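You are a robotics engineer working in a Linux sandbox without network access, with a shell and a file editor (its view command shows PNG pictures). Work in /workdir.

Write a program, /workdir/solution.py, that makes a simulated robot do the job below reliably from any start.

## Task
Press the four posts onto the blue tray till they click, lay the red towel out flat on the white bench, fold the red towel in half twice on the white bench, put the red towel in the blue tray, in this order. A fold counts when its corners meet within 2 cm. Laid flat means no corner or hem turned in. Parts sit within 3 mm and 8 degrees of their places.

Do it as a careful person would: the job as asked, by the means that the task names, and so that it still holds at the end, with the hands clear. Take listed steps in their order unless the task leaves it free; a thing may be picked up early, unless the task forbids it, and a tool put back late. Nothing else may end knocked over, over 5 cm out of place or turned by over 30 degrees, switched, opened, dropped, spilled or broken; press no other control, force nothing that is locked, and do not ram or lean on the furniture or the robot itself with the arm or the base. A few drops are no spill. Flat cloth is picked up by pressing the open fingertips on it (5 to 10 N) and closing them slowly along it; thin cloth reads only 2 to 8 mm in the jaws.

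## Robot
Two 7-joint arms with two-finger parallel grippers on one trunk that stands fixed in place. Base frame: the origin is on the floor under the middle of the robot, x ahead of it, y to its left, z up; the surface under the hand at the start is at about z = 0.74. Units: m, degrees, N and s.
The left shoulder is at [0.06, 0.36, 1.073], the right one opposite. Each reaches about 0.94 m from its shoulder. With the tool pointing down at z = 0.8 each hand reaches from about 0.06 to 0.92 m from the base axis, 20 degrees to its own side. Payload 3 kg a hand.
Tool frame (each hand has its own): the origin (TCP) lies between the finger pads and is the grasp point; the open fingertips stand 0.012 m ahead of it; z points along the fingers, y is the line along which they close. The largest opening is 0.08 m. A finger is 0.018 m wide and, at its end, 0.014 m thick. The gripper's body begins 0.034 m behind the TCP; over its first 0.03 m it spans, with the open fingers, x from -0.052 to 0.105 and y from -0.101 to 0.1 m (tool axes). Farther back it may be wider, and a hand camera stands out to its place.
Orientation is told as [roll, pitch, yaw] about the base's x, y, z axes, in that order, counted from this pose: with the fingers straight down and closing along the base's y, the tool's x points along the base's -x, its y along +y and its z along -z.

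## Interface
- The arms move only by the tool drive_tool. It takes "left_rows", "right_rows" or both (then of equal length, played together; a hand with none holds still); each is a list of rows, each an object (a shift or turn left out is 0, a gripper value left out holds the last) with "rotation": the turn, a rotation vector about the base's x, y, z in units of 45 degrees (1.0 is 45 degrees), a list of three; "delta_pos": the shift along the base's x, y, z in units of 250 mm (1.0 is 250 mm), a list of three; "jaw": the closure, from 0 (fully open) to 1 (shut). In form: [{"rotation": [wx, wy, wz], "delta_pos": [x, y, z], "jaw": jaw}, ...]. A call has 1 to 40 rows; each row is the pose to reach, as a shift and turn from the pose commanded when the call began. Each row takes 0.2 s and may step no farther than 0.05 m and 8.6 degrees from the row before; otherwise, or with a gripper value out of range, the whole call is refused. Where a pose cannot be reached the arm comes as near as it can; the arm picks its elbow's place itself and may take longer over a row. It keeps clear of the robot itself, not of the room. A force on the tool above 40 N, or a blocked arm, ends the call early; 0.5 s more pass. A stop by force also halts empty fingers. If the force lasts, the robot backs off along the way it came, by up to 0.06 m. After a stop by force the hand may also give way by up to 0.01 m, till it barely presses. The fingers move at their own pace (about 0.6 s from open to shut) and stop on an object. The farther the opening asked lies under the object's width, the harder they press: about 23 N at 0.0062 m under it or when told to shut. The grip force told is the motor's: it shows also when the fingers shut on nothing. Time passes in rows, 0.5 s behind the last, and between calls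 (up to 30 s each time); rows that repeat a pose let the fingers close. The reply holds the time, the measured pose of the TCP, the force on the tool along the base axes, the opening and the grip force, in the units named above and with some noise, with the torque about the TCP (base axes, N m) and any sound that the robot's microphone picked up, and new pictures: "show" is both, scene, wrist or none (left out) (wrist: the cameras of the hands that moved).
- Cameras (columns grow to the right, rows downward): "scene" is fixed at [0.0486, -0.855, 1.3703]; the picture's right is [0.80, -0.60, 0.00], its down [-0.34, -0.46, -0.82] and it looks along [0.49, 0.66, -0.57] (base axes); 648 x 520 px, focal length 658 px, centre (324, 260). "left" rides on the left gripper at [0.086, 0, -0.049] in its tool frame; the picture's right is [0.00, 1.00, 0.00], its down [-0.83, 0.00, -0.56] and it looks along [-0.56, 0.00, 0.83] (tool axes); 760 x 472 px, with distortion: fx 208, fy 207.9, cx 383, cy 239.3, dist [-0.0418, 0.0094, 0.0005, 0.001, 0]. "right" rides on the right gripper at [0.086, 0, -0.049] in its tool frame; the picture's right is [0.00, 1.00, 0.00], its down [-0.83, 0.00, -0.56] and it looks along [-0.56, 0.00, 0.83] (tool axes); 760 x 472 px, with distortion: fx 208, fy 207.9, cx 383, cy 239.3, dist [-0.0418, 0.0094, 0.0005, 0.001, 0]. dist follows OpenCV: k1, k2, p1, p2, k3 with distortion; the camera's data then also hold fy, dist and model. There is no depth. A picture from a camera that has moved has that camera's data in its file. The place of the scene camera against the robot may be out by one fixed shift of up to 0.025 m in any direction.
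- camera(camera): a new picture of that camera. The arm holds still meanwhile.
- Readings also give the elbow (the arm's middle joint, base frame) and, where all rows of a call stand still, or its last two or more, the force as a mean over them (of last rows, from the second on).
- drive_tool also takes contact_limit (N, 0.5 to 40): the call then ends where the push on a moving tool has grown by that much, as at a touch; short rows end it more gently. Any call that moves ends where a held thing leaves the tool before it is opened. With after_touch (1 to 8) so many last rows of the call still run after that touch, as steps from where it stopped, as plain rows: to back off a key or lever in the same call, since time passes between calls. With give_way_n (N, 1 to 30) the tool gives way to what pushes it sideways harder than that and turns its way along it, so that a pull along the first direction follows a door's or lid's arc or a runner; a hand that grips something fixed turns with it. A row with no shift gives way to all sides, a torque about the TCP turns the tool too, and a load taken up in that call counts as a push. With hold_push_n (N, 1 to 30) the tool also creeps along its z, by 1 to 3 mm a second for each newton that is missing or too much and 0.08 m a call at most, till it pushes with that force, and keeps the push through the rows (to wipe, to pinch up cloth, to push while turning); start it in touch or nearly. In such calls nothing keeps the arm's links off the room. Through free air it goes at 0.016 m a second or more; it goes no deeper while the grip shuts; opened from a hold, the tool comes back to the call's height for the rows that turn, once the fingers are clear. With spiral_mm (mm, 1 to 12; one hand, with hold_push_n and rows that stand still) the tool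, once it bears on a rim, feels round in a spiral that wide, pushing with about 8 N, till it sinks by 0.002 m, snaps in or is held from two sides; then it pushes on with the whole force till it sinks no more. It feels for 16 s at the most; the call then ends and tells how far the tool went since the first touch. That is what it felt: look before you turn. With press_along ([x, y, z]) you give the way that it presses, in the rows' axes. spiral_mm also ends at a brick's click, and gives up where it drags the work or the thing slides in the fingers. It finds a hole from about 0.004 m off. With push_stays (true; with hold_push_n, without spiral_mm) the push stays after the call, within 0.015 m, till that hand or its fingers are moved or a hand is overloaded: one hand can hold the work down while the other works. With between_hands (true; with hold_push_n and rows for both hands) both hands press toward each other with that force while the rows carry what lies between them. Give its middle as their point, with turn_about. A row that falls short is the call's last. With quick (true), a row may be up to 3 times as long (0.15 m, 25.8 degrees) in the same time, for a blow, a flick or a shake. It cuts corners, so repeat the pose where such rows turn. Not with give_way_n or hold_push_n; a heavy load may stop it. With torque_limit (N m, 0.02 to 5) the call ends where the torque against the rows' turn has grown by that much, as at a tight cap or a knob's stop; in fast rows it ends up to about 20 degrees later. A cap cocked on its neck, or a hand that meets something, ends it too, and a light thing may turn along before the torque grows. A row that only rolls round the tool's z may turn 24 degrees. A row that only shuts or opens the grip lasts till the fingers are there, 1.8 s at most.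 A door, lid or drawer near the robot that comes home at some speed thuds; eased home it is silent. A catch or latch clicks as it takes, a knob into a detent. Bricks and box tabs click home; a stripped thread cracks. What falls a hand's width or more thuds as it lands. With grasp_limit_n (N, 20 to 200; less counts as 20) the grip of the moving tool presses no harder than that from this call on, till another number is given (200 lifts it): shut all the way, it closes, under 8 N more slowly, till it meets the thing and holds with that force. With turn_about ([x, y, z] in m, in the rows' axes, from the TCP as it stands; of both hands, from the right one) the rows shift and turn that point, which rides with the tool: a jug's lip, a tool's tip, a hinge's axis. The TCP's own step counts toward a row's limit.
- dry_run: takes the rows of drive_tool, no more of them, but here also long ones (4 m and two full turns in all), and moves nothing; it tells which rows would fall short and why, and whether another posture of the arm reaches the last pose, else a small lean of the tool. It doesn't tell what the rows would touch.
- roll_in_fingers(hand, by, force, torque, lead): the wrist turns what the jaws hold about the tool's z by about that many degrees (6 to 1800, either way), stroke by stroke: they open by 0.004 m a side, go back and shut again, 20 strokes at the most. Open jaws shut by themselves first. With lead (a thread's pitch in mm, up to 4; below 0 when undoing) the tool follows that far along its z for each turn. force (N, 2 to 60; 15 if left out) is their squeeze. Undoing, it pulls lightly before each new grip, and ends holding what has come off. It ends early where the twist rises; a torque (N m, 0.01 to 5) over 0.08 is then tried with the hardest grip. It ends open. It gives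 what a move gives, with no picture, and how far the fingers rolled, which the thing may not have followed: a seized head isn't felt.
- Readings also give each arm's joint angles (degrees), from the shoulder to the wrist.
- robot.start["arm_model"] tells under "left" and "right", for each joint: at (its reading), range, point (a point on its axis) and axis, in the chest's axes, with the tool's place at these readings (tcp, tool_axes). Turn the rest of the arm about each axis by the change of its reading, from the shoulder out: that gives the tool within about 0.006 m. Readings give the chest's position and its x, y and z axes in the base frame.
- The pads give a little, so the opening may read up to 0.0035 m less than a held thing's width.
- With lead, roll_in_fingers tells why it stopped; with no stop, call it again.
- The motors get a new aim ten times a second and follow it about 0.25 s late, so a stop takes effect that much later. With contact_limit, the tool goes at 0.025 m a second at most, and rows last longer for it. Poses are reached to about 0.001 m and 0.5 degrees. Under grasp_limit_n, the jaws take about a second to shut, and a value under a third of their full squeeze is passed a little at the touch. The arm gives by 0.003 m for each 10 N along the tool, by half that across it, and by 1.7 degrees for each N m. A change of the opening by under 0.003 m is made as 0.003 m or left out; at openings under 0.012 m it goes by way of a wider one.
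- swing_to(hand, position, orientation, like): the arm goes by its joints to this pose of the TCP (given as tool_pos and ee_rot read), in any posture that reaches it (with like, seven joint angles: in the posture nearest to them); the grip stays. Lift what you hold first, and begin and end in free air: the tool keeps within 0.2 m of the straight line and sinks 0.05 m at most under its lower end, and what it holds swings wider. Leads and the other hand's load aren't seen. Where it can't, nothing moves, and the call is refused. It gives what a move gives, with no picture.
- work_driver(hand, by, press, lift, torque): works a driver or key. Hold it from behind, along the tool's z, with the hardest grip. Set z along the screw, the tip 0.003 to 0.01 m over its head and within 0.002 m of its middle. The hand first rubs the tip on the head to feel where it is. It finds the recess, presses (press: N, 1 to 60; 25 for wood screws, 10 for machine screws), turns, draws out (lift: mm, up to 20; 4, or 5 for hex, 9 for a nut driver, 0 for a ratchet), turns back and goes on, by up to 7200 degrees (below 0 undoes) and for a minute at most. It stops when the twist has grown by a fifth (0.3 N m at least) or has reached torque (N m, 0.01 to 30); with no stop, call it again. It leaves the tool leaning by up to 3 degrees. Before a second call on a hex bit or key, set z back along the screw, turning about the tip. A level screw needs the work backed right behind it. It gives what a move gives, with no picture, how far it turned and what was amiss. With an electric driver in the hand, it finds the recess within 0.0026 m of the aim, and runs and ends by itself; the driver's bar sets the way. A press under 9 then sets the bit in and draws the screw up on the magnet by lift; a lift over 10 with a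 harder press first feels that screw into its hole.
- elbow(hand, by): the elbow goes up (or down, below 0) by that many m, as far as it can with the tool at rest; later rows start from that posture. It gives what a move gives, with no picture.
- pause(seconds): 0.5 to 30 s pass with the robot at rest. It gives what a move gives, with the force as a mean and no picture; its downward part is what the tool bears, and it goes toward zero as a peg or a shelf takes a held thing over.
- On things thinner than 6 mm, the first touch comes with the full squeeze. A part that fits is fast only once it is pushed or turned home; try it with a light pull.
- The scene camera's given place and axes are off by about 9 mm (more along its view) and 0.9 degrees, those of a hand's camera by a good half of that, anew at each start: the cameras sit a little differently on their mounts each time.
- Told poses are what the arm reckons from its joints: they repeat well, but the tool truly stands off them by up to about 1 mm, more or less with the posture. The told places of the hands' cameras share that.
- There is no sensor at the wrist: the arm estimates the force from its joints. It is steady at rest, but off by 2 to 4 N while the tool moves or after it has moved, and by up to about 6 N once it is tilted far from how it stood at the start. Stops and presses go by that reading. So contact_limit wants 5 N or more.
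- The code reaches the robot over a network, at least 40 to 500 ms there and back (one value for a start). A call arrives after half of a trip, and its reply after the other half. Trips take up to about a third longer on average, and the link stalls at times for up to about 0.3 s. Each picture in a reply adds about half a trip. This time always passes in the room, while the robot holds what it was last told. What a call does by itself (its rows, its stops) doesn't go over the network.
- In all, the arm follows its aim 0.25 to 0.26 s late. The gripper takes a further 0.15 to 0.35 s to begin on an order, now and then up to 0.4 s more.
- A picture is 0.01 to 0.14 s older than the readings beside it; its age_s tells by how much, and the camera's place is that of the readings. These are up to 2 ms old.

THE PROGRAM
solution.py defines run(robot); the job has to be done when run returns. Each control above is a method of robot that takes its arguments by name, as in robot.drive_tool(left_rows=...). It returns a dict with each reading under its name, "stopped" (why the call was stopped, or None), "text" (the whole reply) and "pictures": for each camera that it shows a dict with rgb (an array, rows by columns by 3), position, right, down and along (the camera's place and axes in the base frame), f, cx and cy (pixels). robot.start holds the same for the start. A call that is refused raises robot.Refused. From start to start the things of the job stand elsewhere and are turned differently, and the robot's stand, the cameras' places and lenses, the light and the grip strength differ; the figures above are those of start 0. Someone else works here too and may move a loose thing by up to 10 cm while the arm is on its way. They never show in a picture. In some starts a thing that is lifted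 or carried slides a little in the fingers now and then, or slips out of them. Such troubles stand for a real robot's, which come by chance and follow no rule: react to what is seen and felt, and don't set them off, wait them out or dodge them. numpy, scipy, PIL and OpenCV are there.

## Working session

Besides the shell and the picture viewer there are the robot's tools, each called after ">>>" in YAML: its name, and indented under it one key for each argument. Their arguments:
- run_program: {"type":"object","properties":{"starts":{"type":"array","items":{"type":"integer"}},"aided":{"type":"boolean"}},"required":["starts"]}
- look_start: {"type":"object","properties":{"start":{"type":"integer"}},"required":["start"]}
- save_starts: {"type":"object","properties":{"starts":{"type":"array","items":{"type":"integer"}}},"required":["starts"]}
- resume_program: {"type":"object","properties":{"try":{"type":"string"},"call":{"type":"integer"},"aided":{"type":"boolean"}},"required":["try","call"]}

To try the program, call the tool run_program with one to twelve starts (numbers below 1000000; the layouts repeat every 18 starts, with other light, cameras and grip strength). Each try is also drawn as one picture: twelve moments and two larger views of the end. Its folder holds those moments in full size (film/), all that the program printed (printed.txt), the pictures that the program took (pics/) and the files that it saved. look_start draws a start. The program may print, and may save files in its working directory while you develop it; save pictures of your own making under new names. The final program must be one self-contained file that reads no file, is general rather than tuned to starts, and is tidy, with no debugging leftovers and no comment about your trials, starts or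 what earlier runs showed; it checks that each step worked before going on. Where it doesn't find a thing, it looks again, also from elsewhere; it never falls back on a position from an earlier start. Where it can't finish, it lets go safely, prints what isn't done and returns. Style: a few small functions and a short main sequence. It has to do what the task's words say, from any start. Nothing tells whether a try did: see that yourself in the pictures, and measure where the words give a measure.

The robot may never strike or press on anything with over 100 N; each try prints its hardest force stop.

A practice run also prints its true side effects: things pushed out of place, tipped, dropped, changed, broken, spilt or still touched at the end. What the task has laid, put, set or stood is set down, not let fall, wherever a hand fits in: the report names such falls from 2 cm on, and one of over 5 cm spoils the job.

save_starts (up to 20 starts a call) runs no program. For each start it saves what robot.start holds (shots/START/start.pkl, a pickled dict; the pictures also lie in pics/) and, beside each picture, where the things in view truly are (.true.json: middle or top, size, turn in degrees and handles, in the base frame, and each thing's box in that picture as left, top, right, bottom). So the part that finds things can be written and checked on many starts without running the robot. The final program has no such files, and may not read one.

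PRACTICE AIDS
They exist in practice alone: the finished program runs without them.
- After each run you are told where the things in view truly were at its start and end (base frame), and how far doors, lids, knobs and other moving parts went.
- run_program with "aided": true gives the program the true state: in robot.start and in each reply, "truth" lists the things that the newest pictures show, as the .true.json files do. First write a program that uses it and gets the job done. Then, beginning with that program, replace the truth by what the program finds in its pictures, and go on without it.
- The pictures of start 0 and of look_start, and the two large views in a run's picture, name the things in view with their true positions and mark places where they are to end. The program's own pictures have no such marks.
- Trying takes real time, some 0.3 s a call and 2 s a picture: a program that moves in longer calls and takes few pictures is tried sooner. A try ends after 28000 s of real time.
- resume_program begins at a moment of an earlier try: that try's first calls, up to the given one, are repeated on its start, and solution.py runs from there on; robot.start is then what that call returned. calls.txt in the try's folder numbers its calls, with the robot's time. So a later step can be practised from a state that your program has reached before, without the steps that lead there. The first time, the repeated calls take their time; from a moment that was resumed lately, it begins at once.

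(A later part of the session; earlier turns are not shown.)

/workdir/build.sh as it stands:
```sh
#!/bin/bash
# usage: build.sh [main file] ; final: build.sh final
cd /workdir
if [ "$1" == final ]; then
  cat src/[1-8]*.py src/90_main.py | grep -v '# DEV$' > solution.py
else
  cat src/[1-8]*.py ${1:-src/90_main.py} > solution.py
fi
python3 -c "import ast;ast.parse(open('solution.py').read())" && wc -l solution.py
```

```bash
cd /workdir && cat src/60_towel.py dev/x_base.py dev/x3.py dev/tA.py dev/off.py dev/all.sh
```

```text
# ---------------------------------------------------------------- the towel

HALF, QUARTER = np.array([TOWEL[1] / 2, TOWEL[0]]), np.array([TOWEL[0] / 2, TOWEL[1] / 2])
SQUARE = np.array(list(itertools.product(np.linspace(-.5, .5, 7), repeat=2)))
FLANKS = [(3, 45), (45, 3)]  # the square's points that the hands may take next


def look_at_towel(cell, spot, distance=.4):
    """The towel's whole outline: seen from over a spot, else from over the part in sight or from elsewhere."""
    others = [(cell.front + .27, cell.tray[1] + y) for y in (.45, .1, .7)]
    for _ in range(6):
        arm = cell.right if spot[1] < cell.tray[1] + .15 else cell.left
        arm.other.park()
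        view = arm.look_at(spot, distance, tilts=(25, 15, 0, -15))
        towel = Outline(cell, view) if view else None
        if towel and towel.area > .01 and not towel.cut.any() and np.linalg.norm(towel.middle - spot) < .15:
            towel_truth(cell, 'seen')  # DEV
            return towel
        if towel and towel.area > .003:
            spot, distance = towel.middle, min(distance + .05, .5)
        elif others:
            spot = others.pop(0)
    raise Unfinished('the towel was not found')


def strain(arm, spots, height=0):
    reach = np.hypot(np.linalg.norm(spots - arm.shoulder, axis=-1), max(height - .1, 0))
    return np.maximum((reach - .7) / .08, (.44 - reach) / .07).clip(0) ** 2


def handiest_end(hold, facing, size, steps):
    """The cost of the best place to lay the towel with a size (depth, width), facing a way, and the station there."""
    cell, turn = hold.cell, facing - hold.start[3]
    middles = level_grid(cell.front + np.arange(.1, .45, .015), cell.tray[1] + np.arange(.2, .8, .015))[..., :2].reshape(-1, 2)
    rim = middles[:, None] + (SQUARE * size) @ spin(facing).T
    room = np.min([cell.beside_tray(rim) - .1, cell.before_leaflet(rim, BENCH) - .055,
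                   2 * (rim[..., 0] - cell.front - .045), .5 * (cell.end - .2 - rim[..., 1])], axis=(0, 2))
    costs = (np.minimum(room, 0) / .025) ** 2 + (turn / 120) ** 2
    costs += np.min([strain(cell.left, rim[:, a]) + strain(cell.right, rim[:, b]) for a, b in FLANKS], 0)
    ends = middles + (size[0] / 2 - .015) * heading(facing)
    for arm, spot in hold.spots.items():
        hands = ends + spin(turn) @ (spot - hold.start[:2])
        costs += np.max([strain(arm, hands - back * heading(facing), height) for back, height in steps], 0) + strain(arm, spot)
    return costs.min() + np.linalg.norm(ends[costs.argmin()] - hold.start[:2]), np.array([*ends[costs.argmin()], 0, facing])


def best_hold(options, steps, tries, drift):
    """Of options (cost, end, hold), the cheapest hold that the arms can carry through; or None."""
    for _, end, hold in sorted(options, key=lambda option: option[0])[:tries]:
        if hold.plan(end, steps, drift):
            return hold
    return None


def two_handed(cell, pair, size, steps, behind=None):
    """Options for taking a pair of places (corner, pinch), one in each hand, and laying the towel down from them.
    The spot behind them, if there is one, is to stay behind."""
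    options = []
    for right, left in (pair, pair[::-1]):
        across = 90 + wrap(bearing(left[0].tip - right[0].tip) - 90)
        for side in (-90, 90) if abs(across - 90) < 125 else ():
            if behind is None or (left[0].tip - behind) @ heading(across + side) > 0:
                hold = Hold(cell, {cell.right: right, cell.left: left}, across + side)
                for final in range(0, 181, 15):
                    cost, end = handiest_end(hold, final + side, size, steps)
                    options.append((cost + ((final - 90) / 90) ** 2 + ((across - 90) / 120) ** 2, end, hold))
    return options


def hold_by_pair(cell, towel, least):
    """A hold on two corners that seem to end a long hem or, failing that, on two that lie opposite; or None."""
    ranked, steps = [], trailing(TOWEL[0] - .014)
    for pair in itertools.combinations(towel.corners, 2):
        poorer, better = sorted(pair, key=lambda corner: corner.merit)
        line = better.tip - poorer.tip
        span, merit = np.linalg.norm(line), poorer.merit + better.merit
        if 25 < abs(wrap(better.outward - bearing(line))) < 65 and .45 < span < .54 and better.merit > .5:
            ranked.append((2 + merit - 15 * abs(span - TOWEL[1]), pair))
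        elif span > least:
            ranked.append((.5 * merit + 5 * (span - .6), pair))
    log('PAIRS', [(round(m, 2), np.round([c.tip for c in p], 2).tolist()) for m, p in ranked])  # DEV
    return first(best_hold(two_handed(cell, [(corner, CORNER_PINCH) for corner in pair], TOWEL, steps, towel.middle), steps, 4, .7)
                 for _, pair in sorted(ranked, key=lambda item: -item[0])[:3])


def hold_by_one(cell, towel, shunned):
    """A hold on the likeliest of the towel's own corners, or on any spot of its rim; or None."""
    spots = towel.rim[::len(towel.rim) // 8]
    corners = towel.corners + [Corner(spot, bearing(spot - towel.middle), 0, -1) for spot in spots]
    steps, size = trailing(.56), np.array([.58, .2])

    def promise(corner):
        tried = sum(np.linalg.norm(corner.tip - spot) < .04 for spot in shunned)
        return corner.merit + np.linalg.norm(corner.tip - towel.middle) - .5 * tried

    for corner in sorted(corners, key=promise, reverse=True):
        holds = [Hold(cell, {arm: (corner, CORNER_PINCH)}, corner.outward) for arm in (cell.left, cell.right)]
        options = [(*handiest_end(hold, corner.outward + wrap(facing - corner.outward), size, steps), hold)
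                   for hold in holds for facing in (-105, -90, -75, 75, 90, 105)]
        hold = best_hold(options, steps, 4, .7)
        if hold:
            return hold
    return None


def spread_towel(cell, spot):
    """Lay the towel out flat. Hung by one corner it shows the opposite one; hung by these two, it shows the others."""
    shunned = []
    for attempt in range(14):
        towel = look_at_towel(cell, spot)
        corners = towel.as_rectangle(TOWEL, .022)
        if corners and max(corner.blunt for corner in corners) < .013:
            return towel
        hold = hold_by_pair(cell, towel, .54 - .015 * attempt) or hold_by_one(cell, towel, shunned)
        if hold is None:
            break
        spot = towel.middle
        if hold.take():
            if hold.follow(hold.stations[:7], .22) and len(hold.grips) == 2:
                hold.stretch()
            hold.follow(hold.stations[6:])
            hold.let_go(hold.grips)
            spot = hold.stations[-1, :2] - (.16 if len(hold.grips) == 2 else .28) * heading(hold.stations[-1, 3])
        else:
            shunned += [corner.tip for corner in hold.corners.values()]
    raise Unfinished('the towel could not be laid flat')


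def side_middle(one, other):
    """The middle of the rim between two corners that follow each other counterclockwise."""
    return Corner((one.tip + other.tip) / 2, bearing(other.tip - one.tip) - 90, 0, 1)


def fold_towel(cell, towel, size, hems=None):
    """Fold the towel across its length: lift it by the middles of its long sides, and lay it down again.
    If it is already double, hems is the direction of the side on which its layers lie open."""
    folded, steps = np.array([size[1] / 2, size[0]]), trailing(size[1] / 2 - .015)
    for _ in range(3):
        corners = towel.as_rectangle(size, .035)
        if not corners:
            return None
        middles = [side_middle(*corners[1:3]), side_middle(corners[3], corners[0])]
        pair = [(place, EDGE_SCOOP if hems is not None and abs(wrap(place.outward - hems)) < 90 else EDGE_PINCH) for place in middles]
        hold = best_hold(two_handed(cell, pair, folded, steps), steps, 16, .2)
        if not hold:
            return None
        if hold.take():
            for a in hold.grips: a.look()  # DEV
            held = hold.follow(hold.stations[:7], .18)
            scene(cell, 'hung')  # DEV
            held &= hold.follow(hold.stations[6:], .12)
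            scene(cell, 'held')  # DEV
            hold.let_go(hold.grips, press=False)
            end = hold.stations[-1]
            towel = look_at_towel(cell, end[:2] - .45 * folded[0] * heading(end[3]), .3)
            return (towel, end[3]) if held and towel.as_rectangle(folded, .035) else None
        towel = look_at_towel(cell, towel.middle)
    return None


def truth_cell(robot, st):
    import json
    s = pickle.load(open(f'/workdir/shots/{st % 18}/start.pkl', 'rb'))
    if 'arm_model' not in robot.start:
        robot.start['arm_model'] = s['arm_model']; robot.start.setdefault('chest position', s['chest position'])
    cell = Cell(robot)
    T = {t['name']: t for c in ('scene', 'left', 'right') for t in json.load(open(f'/workdir/shots/{st % 18}/pics/000_{c}.true.json'))['things']}
    cell.tray = np.array([*T['blue tray']['centre'][:2], T['blue tray']['yaw']])
    cell.front, cell.end = T['white bench']['top'][0] - .338, T['white bench']['top'][1] + .615
    for a in (cell.left, cell.right): a.yaw = a.read('ee_rot')[2]
    return cell
def towel_truth(cell, tag=''):
    for t in cell.readings.get('truth') or []:
        if t['name'] == 'red towel':
            c = np.array(t['own_corners']); d = lambda i, j: round(float(np.linalg.norm((c[i] - c[j]))) * 1000)
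            log('TOWEL', tag, c, t.get('lies_open'), t.get('top_z'), {f'{i}{j}': d(i, j) for i, j in itertools.combinations(range(4), 2) if d(i, j) < 100}); cell.mid = np.array(t['centre'][:2]); return c
def scene(cell, tag=''):
    p = cell.call('camera', camera='scene')['pictures']['scene']; keep('scene', (p, cell.readings.get('truth'), np.zeros(6), np.zeros(5))); return towel_truth(cell, tag)
def pop():
    L = open('/workdir/dev/queue').read().split('\n'); open('/workdir/dev/queue', 'w').write('\n'.join(L[1:])); log('VARIANT', L[0]); return eval(L[0])
def run(robot):
    try: experiment(robot)
    except Exception: log(traceback.format_exc()); print('FAILED')
def setup(robot):
    cell = truth_cell(robot, 1); cell.fitted = [0, 1, 2, 3]; cell.leaflet = np.array([.825, -.185, 2])
    cell.left.mount = pickle.load(open('/workdir/runs/010_start1/p028_left.pkl', 'rb'))[2]; cell.right.mount = pickle.load(open('/workdir/runs/010_start1/p019_right.pkl', 'rb'))[2]
    return cell
def experiment(robot):
    cell = setup(robot); towel_truth(cell)
    towel = look_at_towel(cell, cell.mid)
    towel, facing = fold_towel(cell, towel, TOWEL)
    towel, facing = fold_towel(cell, towel, HALF, facing + 180)
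exec(open('/workdir/dev/off.py').read())
import os
towel_truth=lambda *a:None
class Fake(Outline):
    def __init__(s,mid,facing,size):
        s.middle=mid; sg=np.array([(1,-1),(1,1),(-1,1),(-1,-1)])
        s.corners=[Corner(mid+spin(facing)@(g*size/2),facing+bearing(g),0,1) for g in sg]
        s.rim=np.array([c.tip for c in s.corners]); s.area=np.prod(size)
def after(hold,size,rng): e=hold.stations[-1]; return Fake(e[:2]-(size[0]/2-.015)*heading(e[3])+rng.uniform(-.012,.012,2),e[3]+rng.uniform(-3,3),size)
def desc(h): return 'none' if not h else '%.2f %.2f %4.0f>%.2f %.2f %4.0f %s'%(*h.start[[0,1,3]],*h.stations[-1][[0,1,3]],[round(float(p[0]),1) for p in h.plans.values()])
def explain(options,steps,drift,n=3):
    if not os.environ.get('WHY'): return
    for cost,end,h in sorted(options,key=lambda o:o[0])[:n]:
        print('   option %.1f'%cost,h.start.round(2),end.round(2),{a.name:s.round(2).tolist() for a,s in h.spots.items()})
        st_=course(h.start,end,steps,drift)
        for arm,spot in h.spots.items():
            ways=[]
            for turn,tilt,_ in h.pinches[arm].styles:
                grip=leaning(arm,spot,0,h.corners[arm].outward+turn)+[0,0,0,0,tilt]; poses=carried(arm,grip,h.start,st_)
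                ways.append([above(grip),grip,*poses,above(poses[-1])])
            why(arm,ways,h.pinches[arm].opening,1)
        VERB[0]=1; h.plan(end,steps,drift); VERB[0]=0
def chain(st,seed):
    rng=np.random.default_rng(seed*100+st)
    c=mkcell(st); c.end=tr(st,'white bench')[0]['top'][1]+.615; c.fitted=[0,1,2,3]; t0=time.time()
    side=(180,0)[seed%2]; line='%2d f%.2f y%.2f %3d'%(st,c.front,c.tray[1],side)
    t=Fake(np.array([max(c.front+.2,.56) if side else .5,c.tray[1]+.48]),side+rng.uniform(-15,15),TOWEL); steps=trailing(.336)
    O=two_handed(c,[(k,CORNER_PINCH) for k in t.corners[:2]],TOWEL,steps,t.middle); h=best_hold(O,steps,4,.7); line+=' | '+desc(h)
    if not h: print(line); return explain(O,steps,.7,2)
    t=after(h,TOWEL,rng); hems=None
    for size in (TOWEL,HALF):
        folded=np.array([size[1]/2,size[0]]); steps=trailing(size[1]/2-.015); k=t.as_rectangle(size,.03)
        pair=[(p,EDGE_SCOOP if hems is not None and abs(wrap(p.outward-hems))<90 else EDGE_PINCH) for p in (side_middle(*k[1:3]),side_middle(k[3],k[0]))]
        O=two_handed(c,pair,folded,steps); h=best_hold(O,steps,16,.2); line+=' | '+desc(h)
        if not h: print(line); return explain(O,steps,.2,3)
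        t=after(h,folded,rng); hems=h.stations[-1,3]+180
    print(line,'%.0fs'%(time.time()-t0))
if __name__=='__main__':
  for st in map(int,sys.argv[1:]):
    for seed in eval(os.environ.get('SEEDS','0,1')): chain(st,seed)
import glob,json,sys
exec(''.join(open(f).read() for f in sorted(glob.glob('/workdir/src/[1-8]*.py'))))
np.set_printoptions(precision=4,suppress=True,linewidth=200)
log=lambda *a: print(*a) if VERB[0] else None
VERB=[0]
def tr(st,name):
    for c in ('scene','right','left'):
        T=[t for t in json.load(open(f'/workdir/shots/{st%18}/pics/000_{c}.true.json'))['things'] if t['name']==name]
        if T: return T
class Rb: pass
def mkcell(st):
    r=Rb(); r.start=pickle.load(open(f'/workdir/shots/{st%18}/start.pkl','rb')); c=Cell(r)
    T=tr(st,'blue tray')[0]; c.tray=np.array([*T['centre'][:2],T['yaw']]); B=tr(st,'white bench')[0]['top']
    c.front=B[0]-.338; c.end=c.tray[1]+BENCH_LEFT
    L=tr(st,'leaflet'); c.leaflet=np.array([L[0]['centre'][0]-.095,L[0]['centre'][1],L[0]['yaw']+90]) if L else None
    if c.leaflet is None: c.leaflet=np.array([c.front+.46,B[1]-.32,0])
    return c
def load(f):
    p=pickle.load(open(f,'rb')); v=View(p[0],p[2]); v.truth=p[1]; v.pose=p[3]; return v
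def why(arm,ways,opening=.04,n=3):
    ways=np.array([[w[0],*w] for w in ways],float); W=np.repeat(ways,len(POSTURES),0); seeds=np.tile(POSTURES,(len(ways),1))
    seeds[:,0]-=arm.side*bearing((W[:,0,:2]-arm.shoulder).T)
    q,alive=arm.inverse(W[:,0],seeds,rounds=20); P=densify(W,.04,12); out=[]; worst=np.zeros(len(W)); wi=[None]*len(W)
    for k in range(P.shape[1]):
        if not alive.any(): break
        idx=np.where(alive)[0]; q[idx],ok=arm.inverse(P[idx,k],q[idx]); d=arm.discomfort(q[idx],opening,alone=True)
        for i,o,dd in zip(idx,ok,d):
            c,r=arm.spheres(q[i][None],opening); g=(arm.cell.clearance(c)-r)[0]
            info=(k,P.shape[1],P[i,k].round(2).tolist(),q[i].round().tolist(),'reach' if not o else 'gap %d %.3f'%(g.argmin(),g.min()))
            if not o or np.isinf(dd): alive[i]=False; out.append(info)
            elif dd>worst[i]: worst[i]=dd; wi[i]=info
    print(arm.name,'alive',alive.sum())
    for o in sorted(out,key=lambda o:-o[0])[:3*n:3]: print('   dies',o)
    for i in sorted(np.where(alive)[0],key=lambda i:worst[i])[:1]: print('   best',worst[i].round(2),wi[i])
import sys; sys.path.insert(0,'/workdir/dev'); from mont import mont
def truthc(v):
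    for t in v.truth or []:
        if t['name']=='red towel': return np.array(t['own_corners'])
def rect(v,mid,half,px,z=.742):
    half=np.zeros(2)+half
    im=v.sample(level_grid(mid[0]-np.arange(-half[0],half[0],px),mid[1]-np.arange(-half[1],half[1],px),z))
    im=np.ascontiguousarray(np.clip(im*200/max(np.percentile(im,85),1),0,255).astype(np.uint8)[...,::-1])
    return im,(lambda p: tuple(int(round(a)) for a in ((np.array(mid[:2])-np.array(p[:2])+half)/px)[::-1]))
def marks(im,to,v):
    c=truthc(v)
    if c is not None:
        for k,p in enumerate(c):
            u=to(v.spots(v.pixels(p),.742)[0]); cv2.circle(im,u,3,(0,255,0),1); cv2.putText(im,str(k),(u[0]+4,u[1]+4),0,.45,(255,0,0),1)
def fingers(im,to,x,y,yaw,op):
    for s in (-1,1):
        P=[to(np.array([x,y])+spin(yaw)@[a,s*b]) for a,b in ((-.009,op/2),(.009,op/2),(.009,op/2+.014),(-.009,op/2+.014))]
        cv2.polylines(im,[np.array(P)],True,(255,0,0),1)
def save(ims,cols,w,h,labels=None): cv2.imwrite('/workdir/v/a.png',mont(ims,cols,w,h,labels))
cd /workdir; (python3 $1 0 1 2 3 4 5 6 7 8 > /tmp/a.txt &  python3 $1 9 10 11 12 13 14 15 16 17 > /tmp/b.txt; wait); cat /tmp/a.txt /tmp/b.txt
```

```bash
cd /workdir && cat src/20_vision.py src/30_posts.py; cat dev/x_base.py dev/x3.py > /tmp/m.py; ./build.sh /tmp/m.py
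```

```text
# ---------------------------------------------------------------- pictures

class View:
    """A white-balanced picture and the camera that took it."""

    def __init__(self, picture, mount=np.zeros(6)):
        self.picture = picture
        rgb = cv2.GaussianBlur(picture['rgb'].astype(np.float32), (0, 0), .6) + 1
        grey = rgb[(rgb.min(2) > .65 * rgb.max(2)) & (rgb[..., 1] > 60)]
        self.rgb = rgb / np.median(grey / grey[:, 1:2], 0) if len(grey) else rgb
        self.lens = np.array([[picture['f'], 0, picture['cx']], [0, picture.get('fy', picture['f']), picture['cy']],
                              [0, 0, 1]], float)
        self.distortion = np.array(picture.get('dist', np.zeros(5)), float)
        self.correct(mount)

    def correct(self, mount):
        """Place the camera by its told pose and a correction (shift, turn) in its own axes."""
        told = np.column_stack([self.picture[key] for key in ('right', 'down', 'along')])
        self.eye = self.picture['position'] + told @ mount[:3]
        self.axes = told @ Rotation.from_rotvec(mount[3:]).as_matrix()

    def pixels(self, points):
        local = (np.asarray(points) - self.eye) @ self.axes
        x, y = np.moveaxis(local[..., :2] / np.maximum(local[..., 2:], 1e-3), -1, 0)
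        k1, k2, p1, p2, _ = self.distortion
        square = x * x + y * y
        gain = 1 + k1 * square + k2 * square ** 2
        bent = np.stack([x * gain + 2 * p1 * x * y + p2 * (square + 2 * x * x),
                         y * gain + 2 * p2 * x * y + p1 * (square + 2 * y * y)], -1)
        return bent * np.diag(self.lens)[:2] + self.lens[:2, 2]

    def spots(self, pixels, z=BENCH):
        """Where the rays through pixels meet the level z."""
        flat = cv2.undistortPoints(np.reshape(pixels, (-1, 1, 2)).astype(float), self.lens, self.distortion)[:, 0]
        rays = np.c_[flat, np.ones(len(flat))] @ self.axes.T
        return self.eye[:2] + rays[:, :2] * (z - self.eye[2]) / np.minimum(rays[:, 2:], -1e-3)

    def sample(self, points):
        """The colours at a grid (rows, columns, 3) of points; 0 outside the picture."""
        return cv2.remap(self.rgb, self.pixels(points).astype(np.float32), None, cv2.INTER_LINEAR)

    def outlines(self, has_colour, least=25):
        mask = has_colour(cv2.resize(self.rgb, None, fx=2, fy=2)).astype(np.uint8)
        found = cv2.findContours(mask, cv2.RETR_EXTERNAL, cv2.CHAIN_APPROX_NONE)[0]
        return [outline[:, 0] / 2 - .25 for outline in found if cv2.contourArea(outline) >= 4 * least]

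    def holds(self, outline):
        return outline.min() > 1 and (outline.max(0) < np.array(self.rgb.shape[1::-1]) - 2).all()


def is_yellow(rgb):
    r, g, b = np.moveaxis(rgb, -1, 0)
    return (g - b > .3 * g) & (g > .62 * r) & (r > 25) & (r > .95 * g)


def is_blue(rgb):
    r, g, b = np.moveaxis(rgb, -1, 0)
    return (b - r > .27 * b) & (b > 1.12 * g) & (b > 18)


def box_round(spots):
    """Middle, long side, short side and direction of the long side of the least rectangle round spots."""
    middle, (a, b), yaw = cv2.minAreaRect((1000 * spots).astype(np.float32))
    return np.array(middle) / 1000, max(a, b) / 1000, min(a, b) / 1000, yaw + 90 * (b > a)


def area_of(spots):
    return cv2.contourArea((1000 * spots).astype(np.float32)) / 1e6


def rings(profile, angles=range(0, 360, 15)):
    """Points on circles (place along x, radius) about the x axis; angles count from the top."""
    return np.array([[(x, *(radius * heading(angle))[::-1]) for angle in angles] for x, radius in profile])


# A post's surface, with its socket toward +x.
POST = rings([(POST_LENGTH / 2, POST_RADIUS)] + [(-POST_LENGTH / 2 + .006 * (1 - heading(a)[1]), POST_RADIUS * heading(a)[0])
                                                 for a in (0, 20, 40, 60, 75, 90)]).reshape(-1, 3)
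FAN = np.column_stack([heading(angle) for angle in range(0, 360, 15)])


def lying(post, points=POST, floor=BENCH):
    """Points of a post that lies at (x, y, direction of its socket), in the base frame."""
    return np.concatenate([points[..., :2] @ spin(post[2]).T + post[:2], points[..., 2:] + floor + POST_RADIUS], -1)


def overhang(view, outline, points):
    """By how many pixels the picture of a convex body stands out over an outline, in each direction."""
    return (view.pixels(points) @ FAN).max(0) - (outline @ FAN).max(0)


def socket_signs(view, post, floor):
    """How plainly the picture shows this post's ring, and its hole where that faces the camera."""
    facing = int(bearing([view.eye[2] - floor, (view.eye[:2] - post[:2]) @ heading(post[2] + 90)]))
    skin = rings([(x, POST_RADIUS) for x in np.arange(.005, .0181, .0005)], range(facing - 40, facing + 41, 8))
    shade = view.sample(lying(post, skin, floor))[..., 0].mean(1) + 1
    ring = (1 - 2 * shade[5:-5] / (shade[:-10] + shade[10:])).max()
    hole = lying(post, rings([(POST_LENGTH / 2, .002)]), floor)
    shown = unit(view.eye - hole[0, 0])[:2] @ heading(post[2])
    darkness = 1 - view.sample(hole)[..., 0].mean() / np.median(shade)
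    return min(ring, .04), np.clip(shown - .15, 0, .3) * (darkness - .18 - .4 * shown)


def find_posts(cell, view):
    """The posts that lie in full view, as (pose, outline, how sure its direction is)."""
    found = []
    for outline in filter(view.holds, view.outlines(is_yellow)):
        middle, length, _, yaw = box_round(view.spots(outline, BENCH + POST_RADIUS))
        if not .04 < length < .11 or cell.clearance(np.r_[middle, BENCH + .03]) < -.012 or middle[1] < cell.tray[1] - .3:
            continue
        if any(np.linalg.norm(view.spots(outline, TRAY_RIM + .03) - cell.pins()[pin], axis=1).min() < .016 for pin in cell.fitted):
            continue
        floor = floor_at(cell, middle)
        fits = [least_squares(lambda post: overhang(view, outline, lying(post, floor=floor)), [*middle, yaw + flip],
                              x_scale=[.001, .001, 3], max_nfev=12) for flip in (0, 180)]
        signs = [sum(socket_signs(view, fit.x, floor)) - .15 * fit.fun.std() for fit in fits]
        best = fits[int(np.argmax(signs))]
        size = np.linalg.norm(np.ptp(outline, axis=0))
        if best.fun.std() < .3 + .022 * size and abs(best.fun.mean()) < .6 + .03 * size:
            found.append((best.x, outline, abs(signs[0] - signs[1])))
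    return found


def floor_at(cell, spot):
    return TRAY_FLOOR if cell.tray is not None and cell.beside_tray(spot) < 0 else BENCH


def find_tray(view):
    """The tray's middle and the direction of its short sides, or None."""
    for outline in sorted(view.outlines(is_blue, 800), key=len, reverse=True):
        spots = view.spots(outline, TRAY_RIM - .004)
        middle, length, width, yaw = box_round(spots)
        if np.abs([width, length] - 2 * TRAY_HALF).max() < .028 and area_of(spots) > .75 * length * width:
            return np.array([*middle, yaw + 90])
    return None


def find_leaflet(view):
    """The middle of the leaflet's foot and the way it leans, from the two blue figures low on it; or None."""
    figures = []
    for outline in filter(view.holds, view.outlines(is_blue, 80)):
        spots = view.spots(outline, BENCH + .055)
        if .004 < area_of(spots) < .04:
            moments = cv2.moments(outline.astype(np.float32))
            figures.append(view.spots([moments['m10'] / moments['m00'], moments['m01'] / moments['m00']], BENCH + .055)[0])
    for left, right in sorted(itertools.permutations(figures, 2), key=lambda pair: pair[0][0] + pair[1][0]):
        yaw = wrap(bearing(left - right) - 90)
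        if abs(np.linalg.norm(left - right) - .202) < .018 and abs(yaw) < 30:
            return np.array([*((left + right) / 2 - .035 * heading(yaw)), yaw])
    return None


def level_grid(xs, ys, z=BENCH):
    return np.stack(np.meshgrid(xs, ys, [z], indexing='ij'), -1)[:, :, 0]


def find_front(view, y):
    """The x of the bench's front edge near y: the first long, sharp step from the dark floor to the bright top."""
    xs = np.arange(.2, .62, .002)
    shade = np.log(view.sample(level_grid(xs, np.arange(y - .25, y + .25, .004)))[..., 1] + 5)
    smooth = cv2.blur(shade, (9, 3))
    grain = cv2.blur(np.abs(shade - cv2.blur(shade, (5, 5))), (9, 3))
    plain = np.median(smooth - 8 * grain, axis=1)
    seen = np.median(shade, axis=1) > np.log(6)
    return xs[4 + np.argmax((plain[8:] - plain[:-8]) * seen[:-8])]


def find_end(cell, view):
    """The y of the bench's left edge, by the wall: the sharpest step into shade there."""
    ys = cell.tray[1] + BENCH_LEFT + np.arange(-.04, .2, .002)
    shade = np.log(view.sample(level_grid(cell.front + np.arange(.03, .45, .004), ys))[..., 1] + 5)
    steps = np.median(np.where(shade[:, 6:] > np.log(6), shade[:, :-6] - shade[:, 6:], 0), axis=0)
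    log('end', ys[3 + steps.argmax()], steps.max())  # DEV
    return ys[3 + steps.argmax()] if steps.max() > .12 else cell.end


def find_pin(view, guess):
    """The place of the bare pin near a guess: a grey disc amid the blue. Or None."""
    steps = np.arange(-32, 33) * .0005
    r, _, b = np.moveaxis(view.sample(level_grid(guess[0] + steps, guess[1] + steps, PIN_TOP - .002)), -1, 0)
    blue = np.clip((b - r) / (b + 1) / .45, 0, 1).astype(np.float32)
    radii = np.hypot(*np.meshgrid(steps[17:-17], steps[17:-17]))
    disc, ring = radii < .0038, (radii > .0045) & (radii < .007)
    match = cv2.matchTemplate(blue, (ring / ring.sum() - disc / disc.sum()).astype(np.float32), cv2.TM_CCORR)
    log('pin match', match.max())  # DEV
    return guess + steps[15:-15][list(np.unravel_index(match.argmax(), match.shape))] if match.max() > .36 else None


def shows_yellow(view, points):
    """Whether a post's colour fills the places of a grid of points in the picture."""
    return np.mean(is_yellow(view.sample(points))) > .9


def find_heap(cell, view):
    """The spots that the crumpled towel covers, as a tree to search; or None."""
    spots = level_grid(cell.front + np.arange(0, BENCH_DEPTH, .004), np.arange(cell.tray[1], cell.end, .004), BENCH + .015)
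    r, g, _ = np.moveaxis(view.sample(spots), -1, 0)
    red = cv2.morphologyEx(((r > 1.6 * g) & (r > 20)).astype(np.uint8), cv2.MORPH_OPEN, np.ones((2, 2)))
    red = cv2.morphologyEx(red, cv2.MORPH_CLOSE, np.ones((7, 7))) > 0
    return cKDTree(spots[red][:, :2]) if red.any() else None


def calibrate(cell, views):
    """Correct the mounts of the hands' cameras so that all their views agree on where the posts lie."""
    arms = list(views)
    sights = [(arms.index(arm), view, *sight) for arm in arms for view in views[arm] for sight in find_posts(cell, view)]
    posts, matched = [], []
    for camera, view, post, outline, _ in sorted(sights, key=lambda sight: -sight[4]):
        gaps = [np.linalg.norm(post[:2] - known[:2]) for known in posts]
        if min(gaps, default=1) > .03:
            posts.append(post)
            gaps.append(0)
        matched.append((camera, view, int(np.argmin(gaps)), outline))

    def errors(x):
        parts = [x[:12] / np.tile([.004, .004, .006, .006, .006, .006], 2)]
        for camera, view, index, outline in matched:
            view.correct(x[6 * camera:6 * camera + 6])
            ahead, behind = overhang(view, outline, lying(x[12 + 3 * index:15 + 3 * index])).reshape(2, -1)
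            parts += [ahead - behind, .2 * (ahead + behind - np.mean(ahead + behind))]
        return np.concatenate(parts)

    scale = np.r_[np.tile([.001] * 3 + [.003] * 3, 2), np.tile([.001, .001, 3], len(posts))]
    x = least_squares(errors, np.r_[np.zeros(12), np.ravel(posts)], loss='soft_l1', x_scale=scale, max_nfev=25).x
    for camera, arm in enumerate(arms):
        arm.mount = x[6 * camera:6 * camera + 6]
        for view in views[arm]:
            view.correct(arm.mount)
    counts = np.bincount([index for _, _, index, _ in matched], minlength=len(posts))
    log('calibrated', x[:12], counts, x[12:].reshape(-1, 3))  # DEV
    return [x[12 + 3 * index:15 + 3 * index] for index in np.argsort(-counts)[:4] if counts[index] > 1]


# ---------------------------------------------------------------- looking round

def first(things):
    return next((thing for thing in things if thing is not None), None)


def overviews(arm, ys):
    """Pictures from high over the front of the bench, taken as they are asked for."""
    for y in ys:
        if arm.swing([[(.42, y, 1.08, 0, 15)]]) is not None:
            yield arm.look()


def locate_tray(cell):
    """Look for the tray with the right hand, from over its last place and then from elsewhere."""
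    for view in overviews(cell.right, np.array([0, .15, -.15, .3]) + (-.3 if cell.tray is None else cell.tray[1])):
        tray, cell.leaflet = find_tray(view), first([find_leaflet(view), cell.leaflet])
        if tray is not None:
            if cell.tray is not None:
                tray[2] = cell.tray[2] + wrap(2 * (tray[2] - cell.tray[2])) / 2
            cell.tray = tray
            log('tray', tray, 'leaflet', cell.leaflet)  # DEV
            return view
    raise Unfinished('the tray was not found')


def survey(cell):
    """Find the tray, the leaflet and the bench's edge, and correct both cameras on the posts."""
    views = [View(cell.robot.start['pictures'][name]) for name in ('right', 'left', 'scene')]
    cell.tray, cell.leaflet = first(map(find_tray, views)), first(map(find_leaflet, views[:2]))
    if cell.tray is not None:
        cell.left.park()
    view = locate_tray(cell)
    if cell.leaflet is None:
        closer = (cell.right.look_at(cell.tray[:2] + [.2, y], .4) for y in (.1, 0))
        cell.leaflet = first(map(find_leaflet, filter(None, closer)))
    cell.front, cell.end = find_front(view, cell.tray[1] + .2), cell.tray[1] + BENCH_LEFT
    x, y = np.mean([post[:2] for post, _, _ in find_posts(cell, view)] or [cell.tray[:2] + [0, .3]], 0)
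    views = {}
    for arm in (cell.left, cell.right):
        arm.other.park()
        views[arm] = list(overviews(arm, [y + .1 * arm.side]))
        for yaw, tilt, z in ((-60, 10, .92), (60, 10, .92), (0, 30, 1.0)):
            ways = [[(*([min(x, reach), y] + .03 * heading(yaw)), z, yaw, tilt)] for reach in (.62, .55, .48)]
            if arm.swing(ways, extra=[0, 1, 2]) is not None:
                views[arm].append(arm.look())
    cell.loose = calibrate(cell, views)
    cell.heap = first(find_heap(cell, view) for view in views[cell.left])
    locate_tray(cell)


# ---------------------------------------------------------------- the posts

# A lying post is taken with the hand leaning toward its socket; a quarter turn then stands it on the socket.
PICK_TILT, FIT_TILT = -27, 63
GRIP_HEIGHT, GRIP_BACK, POST_OPENING = 0.0165, 0.0065, 0.042
AXIS_OFFSET, SOCKET_DROP = GRIP_HEIGHT - POST_RADIUS, GRIP_BACK + POST_LENGTH / 2
# Grips are (tilt, turn from the post's axis); a post that is hemmed in is taken by its ends.
FIT_GRIP, ANY_GRIP = [(PICK_TILT, 0)], list(itertools.product((10, -10, -27, 30), (0, 180)))
END_GRIP = list(itertools.product((0, 20, -20), (90, -90)))


def way_down(pose):
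    return [raised(pose, height) for height in (.15, .07, 0)]


def way_to_post(cell, post, tilt=PICK_TILT, flip=0):
    spot = post[:2] - GRIP_BACK * heading(post[2]) * abs(heading(flip)[0])
    return way_down([*spot, floor_at(cell, post[:2]) + GRIP_HEIGHT, post[2] + flip, tilt])


def opening_for(flip):
    return POST_OPENING if abs(heading(flip)[0]) > .5 else .074


def holds_post(arm):
    return arm.read('grip_force') > 5 and arm.read('grip_width') > .0155


def take_post(cell, arm, post, way):
    """Go down a way and take the post, if it still lies there as believed. Tells whether it is held."""
    opening = opening_for(way[0, 3] - post[2])
    arm.move(way[1:2], opening=opening)
    view, floor = arm.look(), floor_at(cell, post[:2])
    core = rings([(x, .6 * POST_RADIUS) for x in np.linspace(-.023, .025, 9)], (-90, 0, 90))
    there = shows_yellow(view, lying(post, core, floor))
    log('there', there, socket_signs(view, post + [0, 0, 180], floor))  # DEV
    if there and socket_signs(view, post + [0, 0, 180], floor)[1] > .02:
        cell.loose.append(post + [0, 0, 180])
    elif there:
        arm.move([raised(way[2], .028)])
        if not arm.move(way[2:], contact_limit=12)['stopped']:
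            arm.set_jaws([0, 0])
        if not holds_post(arm):
            arm.set_jaws([opening])
    arm.move(way[:1], speed=.15)
    return holds_post(arm)


def lay_post_down(cell, arm, tilt, flip):
    """Lay the held post on a free spot, turned so that the right hand can take it well. Returns its pose."""
    spots = level_grid(cell.front + np.arange(.08, .34, .04), cell.tray[1] + np.arange(.1, .7, .04))[..., :2].reshape(-1, 2)
    room = np.min([cell.beside_tray(spots), cell.from_heap(spots),
                   *(np.linalg.norm(spots - post[:2], axis=1) for post in cell.loose)], 0)
    reach = np.abs(np.linalg.norm(spots - cell.right.shoulder, axis=1) - .55)
    for spot in spots[np.argsort(.1 * reach - np.minimum(room, .09))[:16]]:
        picks = [way_to_post(cell, np.array([*spot, yaw])) for yaw in range(0, 360, 30)]
        handy = cell.right.plan(picks, swing=False, worst=1, opening=POST_OPENING, alone=True)
        ways = [way_to_post(cell, np.array([*spot, way[0, 3]]), tilt, flip) for _, _, way in handy]
        way = arm.swing(ways, worst=1.5, opening=opening_for(flip)) if ways else None
        if way is not None:
            arm.move([raised(way[2], .045)])
            arm.move(way[2:], contact_limit=12)
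            arm.set_jaws([opening_for(flip) - .012, opening_for(flip)])
            arm.move(way[:1])
            return np.array([*spot, way[0, 3] - flip])
    raise Unfinished('there is no room to lay a post down')


def held_offset(arm, view):
    """Where the held post stands from the TCP; None if it has slid or leans, or shows its hole."""
    pose = arm.pose
    top = pose[2] + POST_LENGTH - SOCKET_DROP - .006
    for outline in view.outlines(is_yellow, 600):
        middle, length, width, _ = box_round(view.spots(outline, top))
        if np.linalg.norm(middle - pose[:2]) < .02: log('held', (middle - pose[:2]) @ spin(pose[3]), length, width)  # DEV
        crown = level_grid(middle[0] + np.linspace(-.004, .004, 5), middle[1] + np.linspace(-.004, .004, 5), top)
        if np.linalg.norm(middle - pose[:2] + AXIS_OFFSET * heading(pose[3])) < .0045 and length < 1.15 * width:
            shade = view.sample(crown)[..., 0]
            return middle - pose[:2] if shade.min() > .6 * shade.max() and shows_yellow(view, crown) else None
    return None


def push_home(arm, seat):
    """Lower the post over its pin, feeling for the pin if it lands on it, and press. Tells whether it clicked."""
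    arm.move([raised(seat, .04), raised(seat, .022)], speed=.1)
    replies = [arm.move([raised(seat, .005)], speed=.02, contact_limit=8)]
    feel = {'spiral_mm': 4} if arm.pose[2] > seat[2] + .009 else {}
    for options in ({'hold_push_n': 22, **feel}, {'hold_push_n': 30}):
        if not any('snap' in reply.get('heard', '') for reply in replies) and (feel or arm.pose[2] > seat[2] - .008):
            replies.append(arm.cell.call('drive_tool', right_rows=[{}] * 7, press_along=[0, 0, -1], **options))
            feel = {}
    return any('snap' in reply.get('heard', '') for reply in replies)


def fit_post(cell, index):
    """Press the post in the right hand onto a pin. Tells whether it clicked home."""
    arm = cell.right
    for _ in range(2):
        guess, ways = cell.pins()[index], []
        for yaw in range(0, 360, 10):
            seat = np.array([*(guess + AXIS_OFFSET * heading(yaw)), TRAY_RIM + SOCKET_DROP, yaw, FIT_TILT])
            beside = seat + [*(.045 * heading(yaw)), .04, 0, 0]
            ways.append([raised(beside, .1), beside, raised(seat, .04), seat])
        way = arm.swing(ways, opening=.034)
        if way is None or not holds_post(arm):
            return False
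        arm.move(way[1:2])
        view = arm.look()
        pin, offset = find_pin(view, guess), held_offset(arm, view)
        log('pin', pin, guess, offset)  # DEV
        clicked = pin is not None and offset is not None and push_home(arm, np.array([*(pin - offset), *way[-1, 2:]]))
        if clicked:
            arm.set_jaws([.034, .034])
            cell.fitted.append(index)
            cell.tray[:2] += (pin - guess) / 2
        arm.move([[*arm.pose[:2], way[1, 2], *way[1, 3:]], way[0]], speed=.12)
        if clicked or offset is None:
            return clicked
        locate_tray(cell)
    return False


def reach_for_post(cell):
    """Swing over the nearest post that can be taken for fitting, else over one that can be taken at all."""
    posts = sorted(cell.loose, key=lambda post: np.linalg.norm(post[:2] - cell.right.shoulder))
    for grips, arm in [(FIT_GRIP, cell.right), *itertools.product((ANY_GRIP, END_GRIP), (cell.right, cell.left))]:
        options = {'worst': 1.3 if grips is FIT_GRIP else 2.5, 'opening': opening_for(grips[0][1])}
        for post in posts:
            cell.loose = [other for other in posts if other is not post]
            ways = [way_to_post(cell, post, *grip) for grip in grips]
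            if arm.plan(ways, swing=False, alone=True, **options):
                arm.other.park()
                way = arm.swing(ways, **options)
                if way is not None:
                    return arm, post, way, grips is FIT_GRIP
    raise Unfinished(f'{4 - len(cell.fitted)} of the posts could not be found or reached')


def look_for_posts(cell, last):
    """Look at the loose posts afresh: from close over a spot, and from further round if some are missing."""
    sights = []
    cell.left.park()
    rounds = [(cell.tray[:2] + shift, .36) for shift in ((0, .25), (0, 0), (-.1, .4), (.15, .35))]
    for spot, distance in [(last, .26), *rounds]:
        view = cell.right.look_at(spot, distance, yaws=(-30, 0, 30))
        sights += find_posts(cell, view) if view else []
        cell.loose = []
        for post, _, _ in sorted(sights, key=lambda sight: -len(sight[1])):
            if all(np.linalg.norm(post[:2] - known[:2]) > .018 for known in cell.loose):
                cell.loose.append(post)
        if len(cell.loose) + len(cell.fitted) >= 4:
            break
    log('posts', np.array(cell.loose))  # DEV


def fit_posts(cell):
    """Press the four posts home, the far pins first. A post that lies unhandily is first laid elsewhere."""
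    last = cell.tray[:2] + [0, .25]
    for _ in range(18):
        if len(cell.loose) + len(cell.fitted) < 4:
            look_for_posts(cell, last)
        arm, post, way, for_fitting = reach_for_post(cell)
        last = post[:2]
        if take_post(cell, arm, post, way) and for_fitting:
            bare = set(range(4)) - set(cell.fitted)
            fit_post(cell, max(bare, key=lambda index: np.linalg.norm(cell.pins()[index] - arm.shoulder)))
        if holds_post(arm):
            cell.loose.append(lay_post_down(cell, arm, way[0, 4], way[0, 3] - post[2]))
        if len(cell.fitted) == 4:
            return
    raise Unfinished(f'{4 - len(cell.fitted)} of the posts could not be fitted')


1280 solution.py
```

>>> resume_program:
  try: "011_start1"
  call: 161
  aided: true

```text
start 1: the program ran to its end; ended at 366 s after 21 calls; force stops 0; side effects: none; picture: runs/039_start1/film.png
truly, at the start (base frame, m): blue tray middle [0.63, -0.227, 0.755], turned 88.0 degrees; yellow post middle [0.491, 0.0, 0.75], turned -133.0 degrees; yellow post middle [0.749, 0.073, 0.75], turned 139.0 degrees; yellow post middle [0.622, 0.064, 0.75], turned -41.0 degrees; yellow post middle [0.4, -0.058, 0.75], turned 81.0 degrees; red towel middle [0.621, 0.287, 0.761], its own corners [[0.538, 0.173, 0.741], [0.605, 0.211, 0.742], [0.756, 0.262, 0.741], [0.588, 0.446, 0.741]], 24% lying open; white bench top [0.693, 0.17, 0.74], turned 90.0 degrees; towel tray top [0.63, -0.227, 0.745], turned 88.0 degrees; leaflet middle [0.914, -0.182, 0.873], turned -89.0 degrees
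truly, at the end (base frame, m): blue tray middle [0.631, -0.226, 0.755], turned 88.0 degrees; yellow post middle [0.782, -0.344, 0.784], turned -139.0 degrees; yellow post middle [0.474, -0.336, 0.784], turned 48.0 degrees; yellow post middle [0.48, -0.108, 0.784], turned 119.0 degrees; yellow post middle [0.788, -0.116, 0.784], turned 138.0 degrees; red towel middle [0.592, 0.202, 0.743], its own corners [[0.53, 0.413, 0.744], [0.421, 0.077, 0.743], [0.427, 0.055, 0.742], [0.572, 0.333, 0.741]], 50% lying open; white bench top [0.693, 0.17, 0.74], turned 90.0 degrees; towel tray top [0.631, -0.226, 0.745], turned 88.0 degrees
FAILED
```

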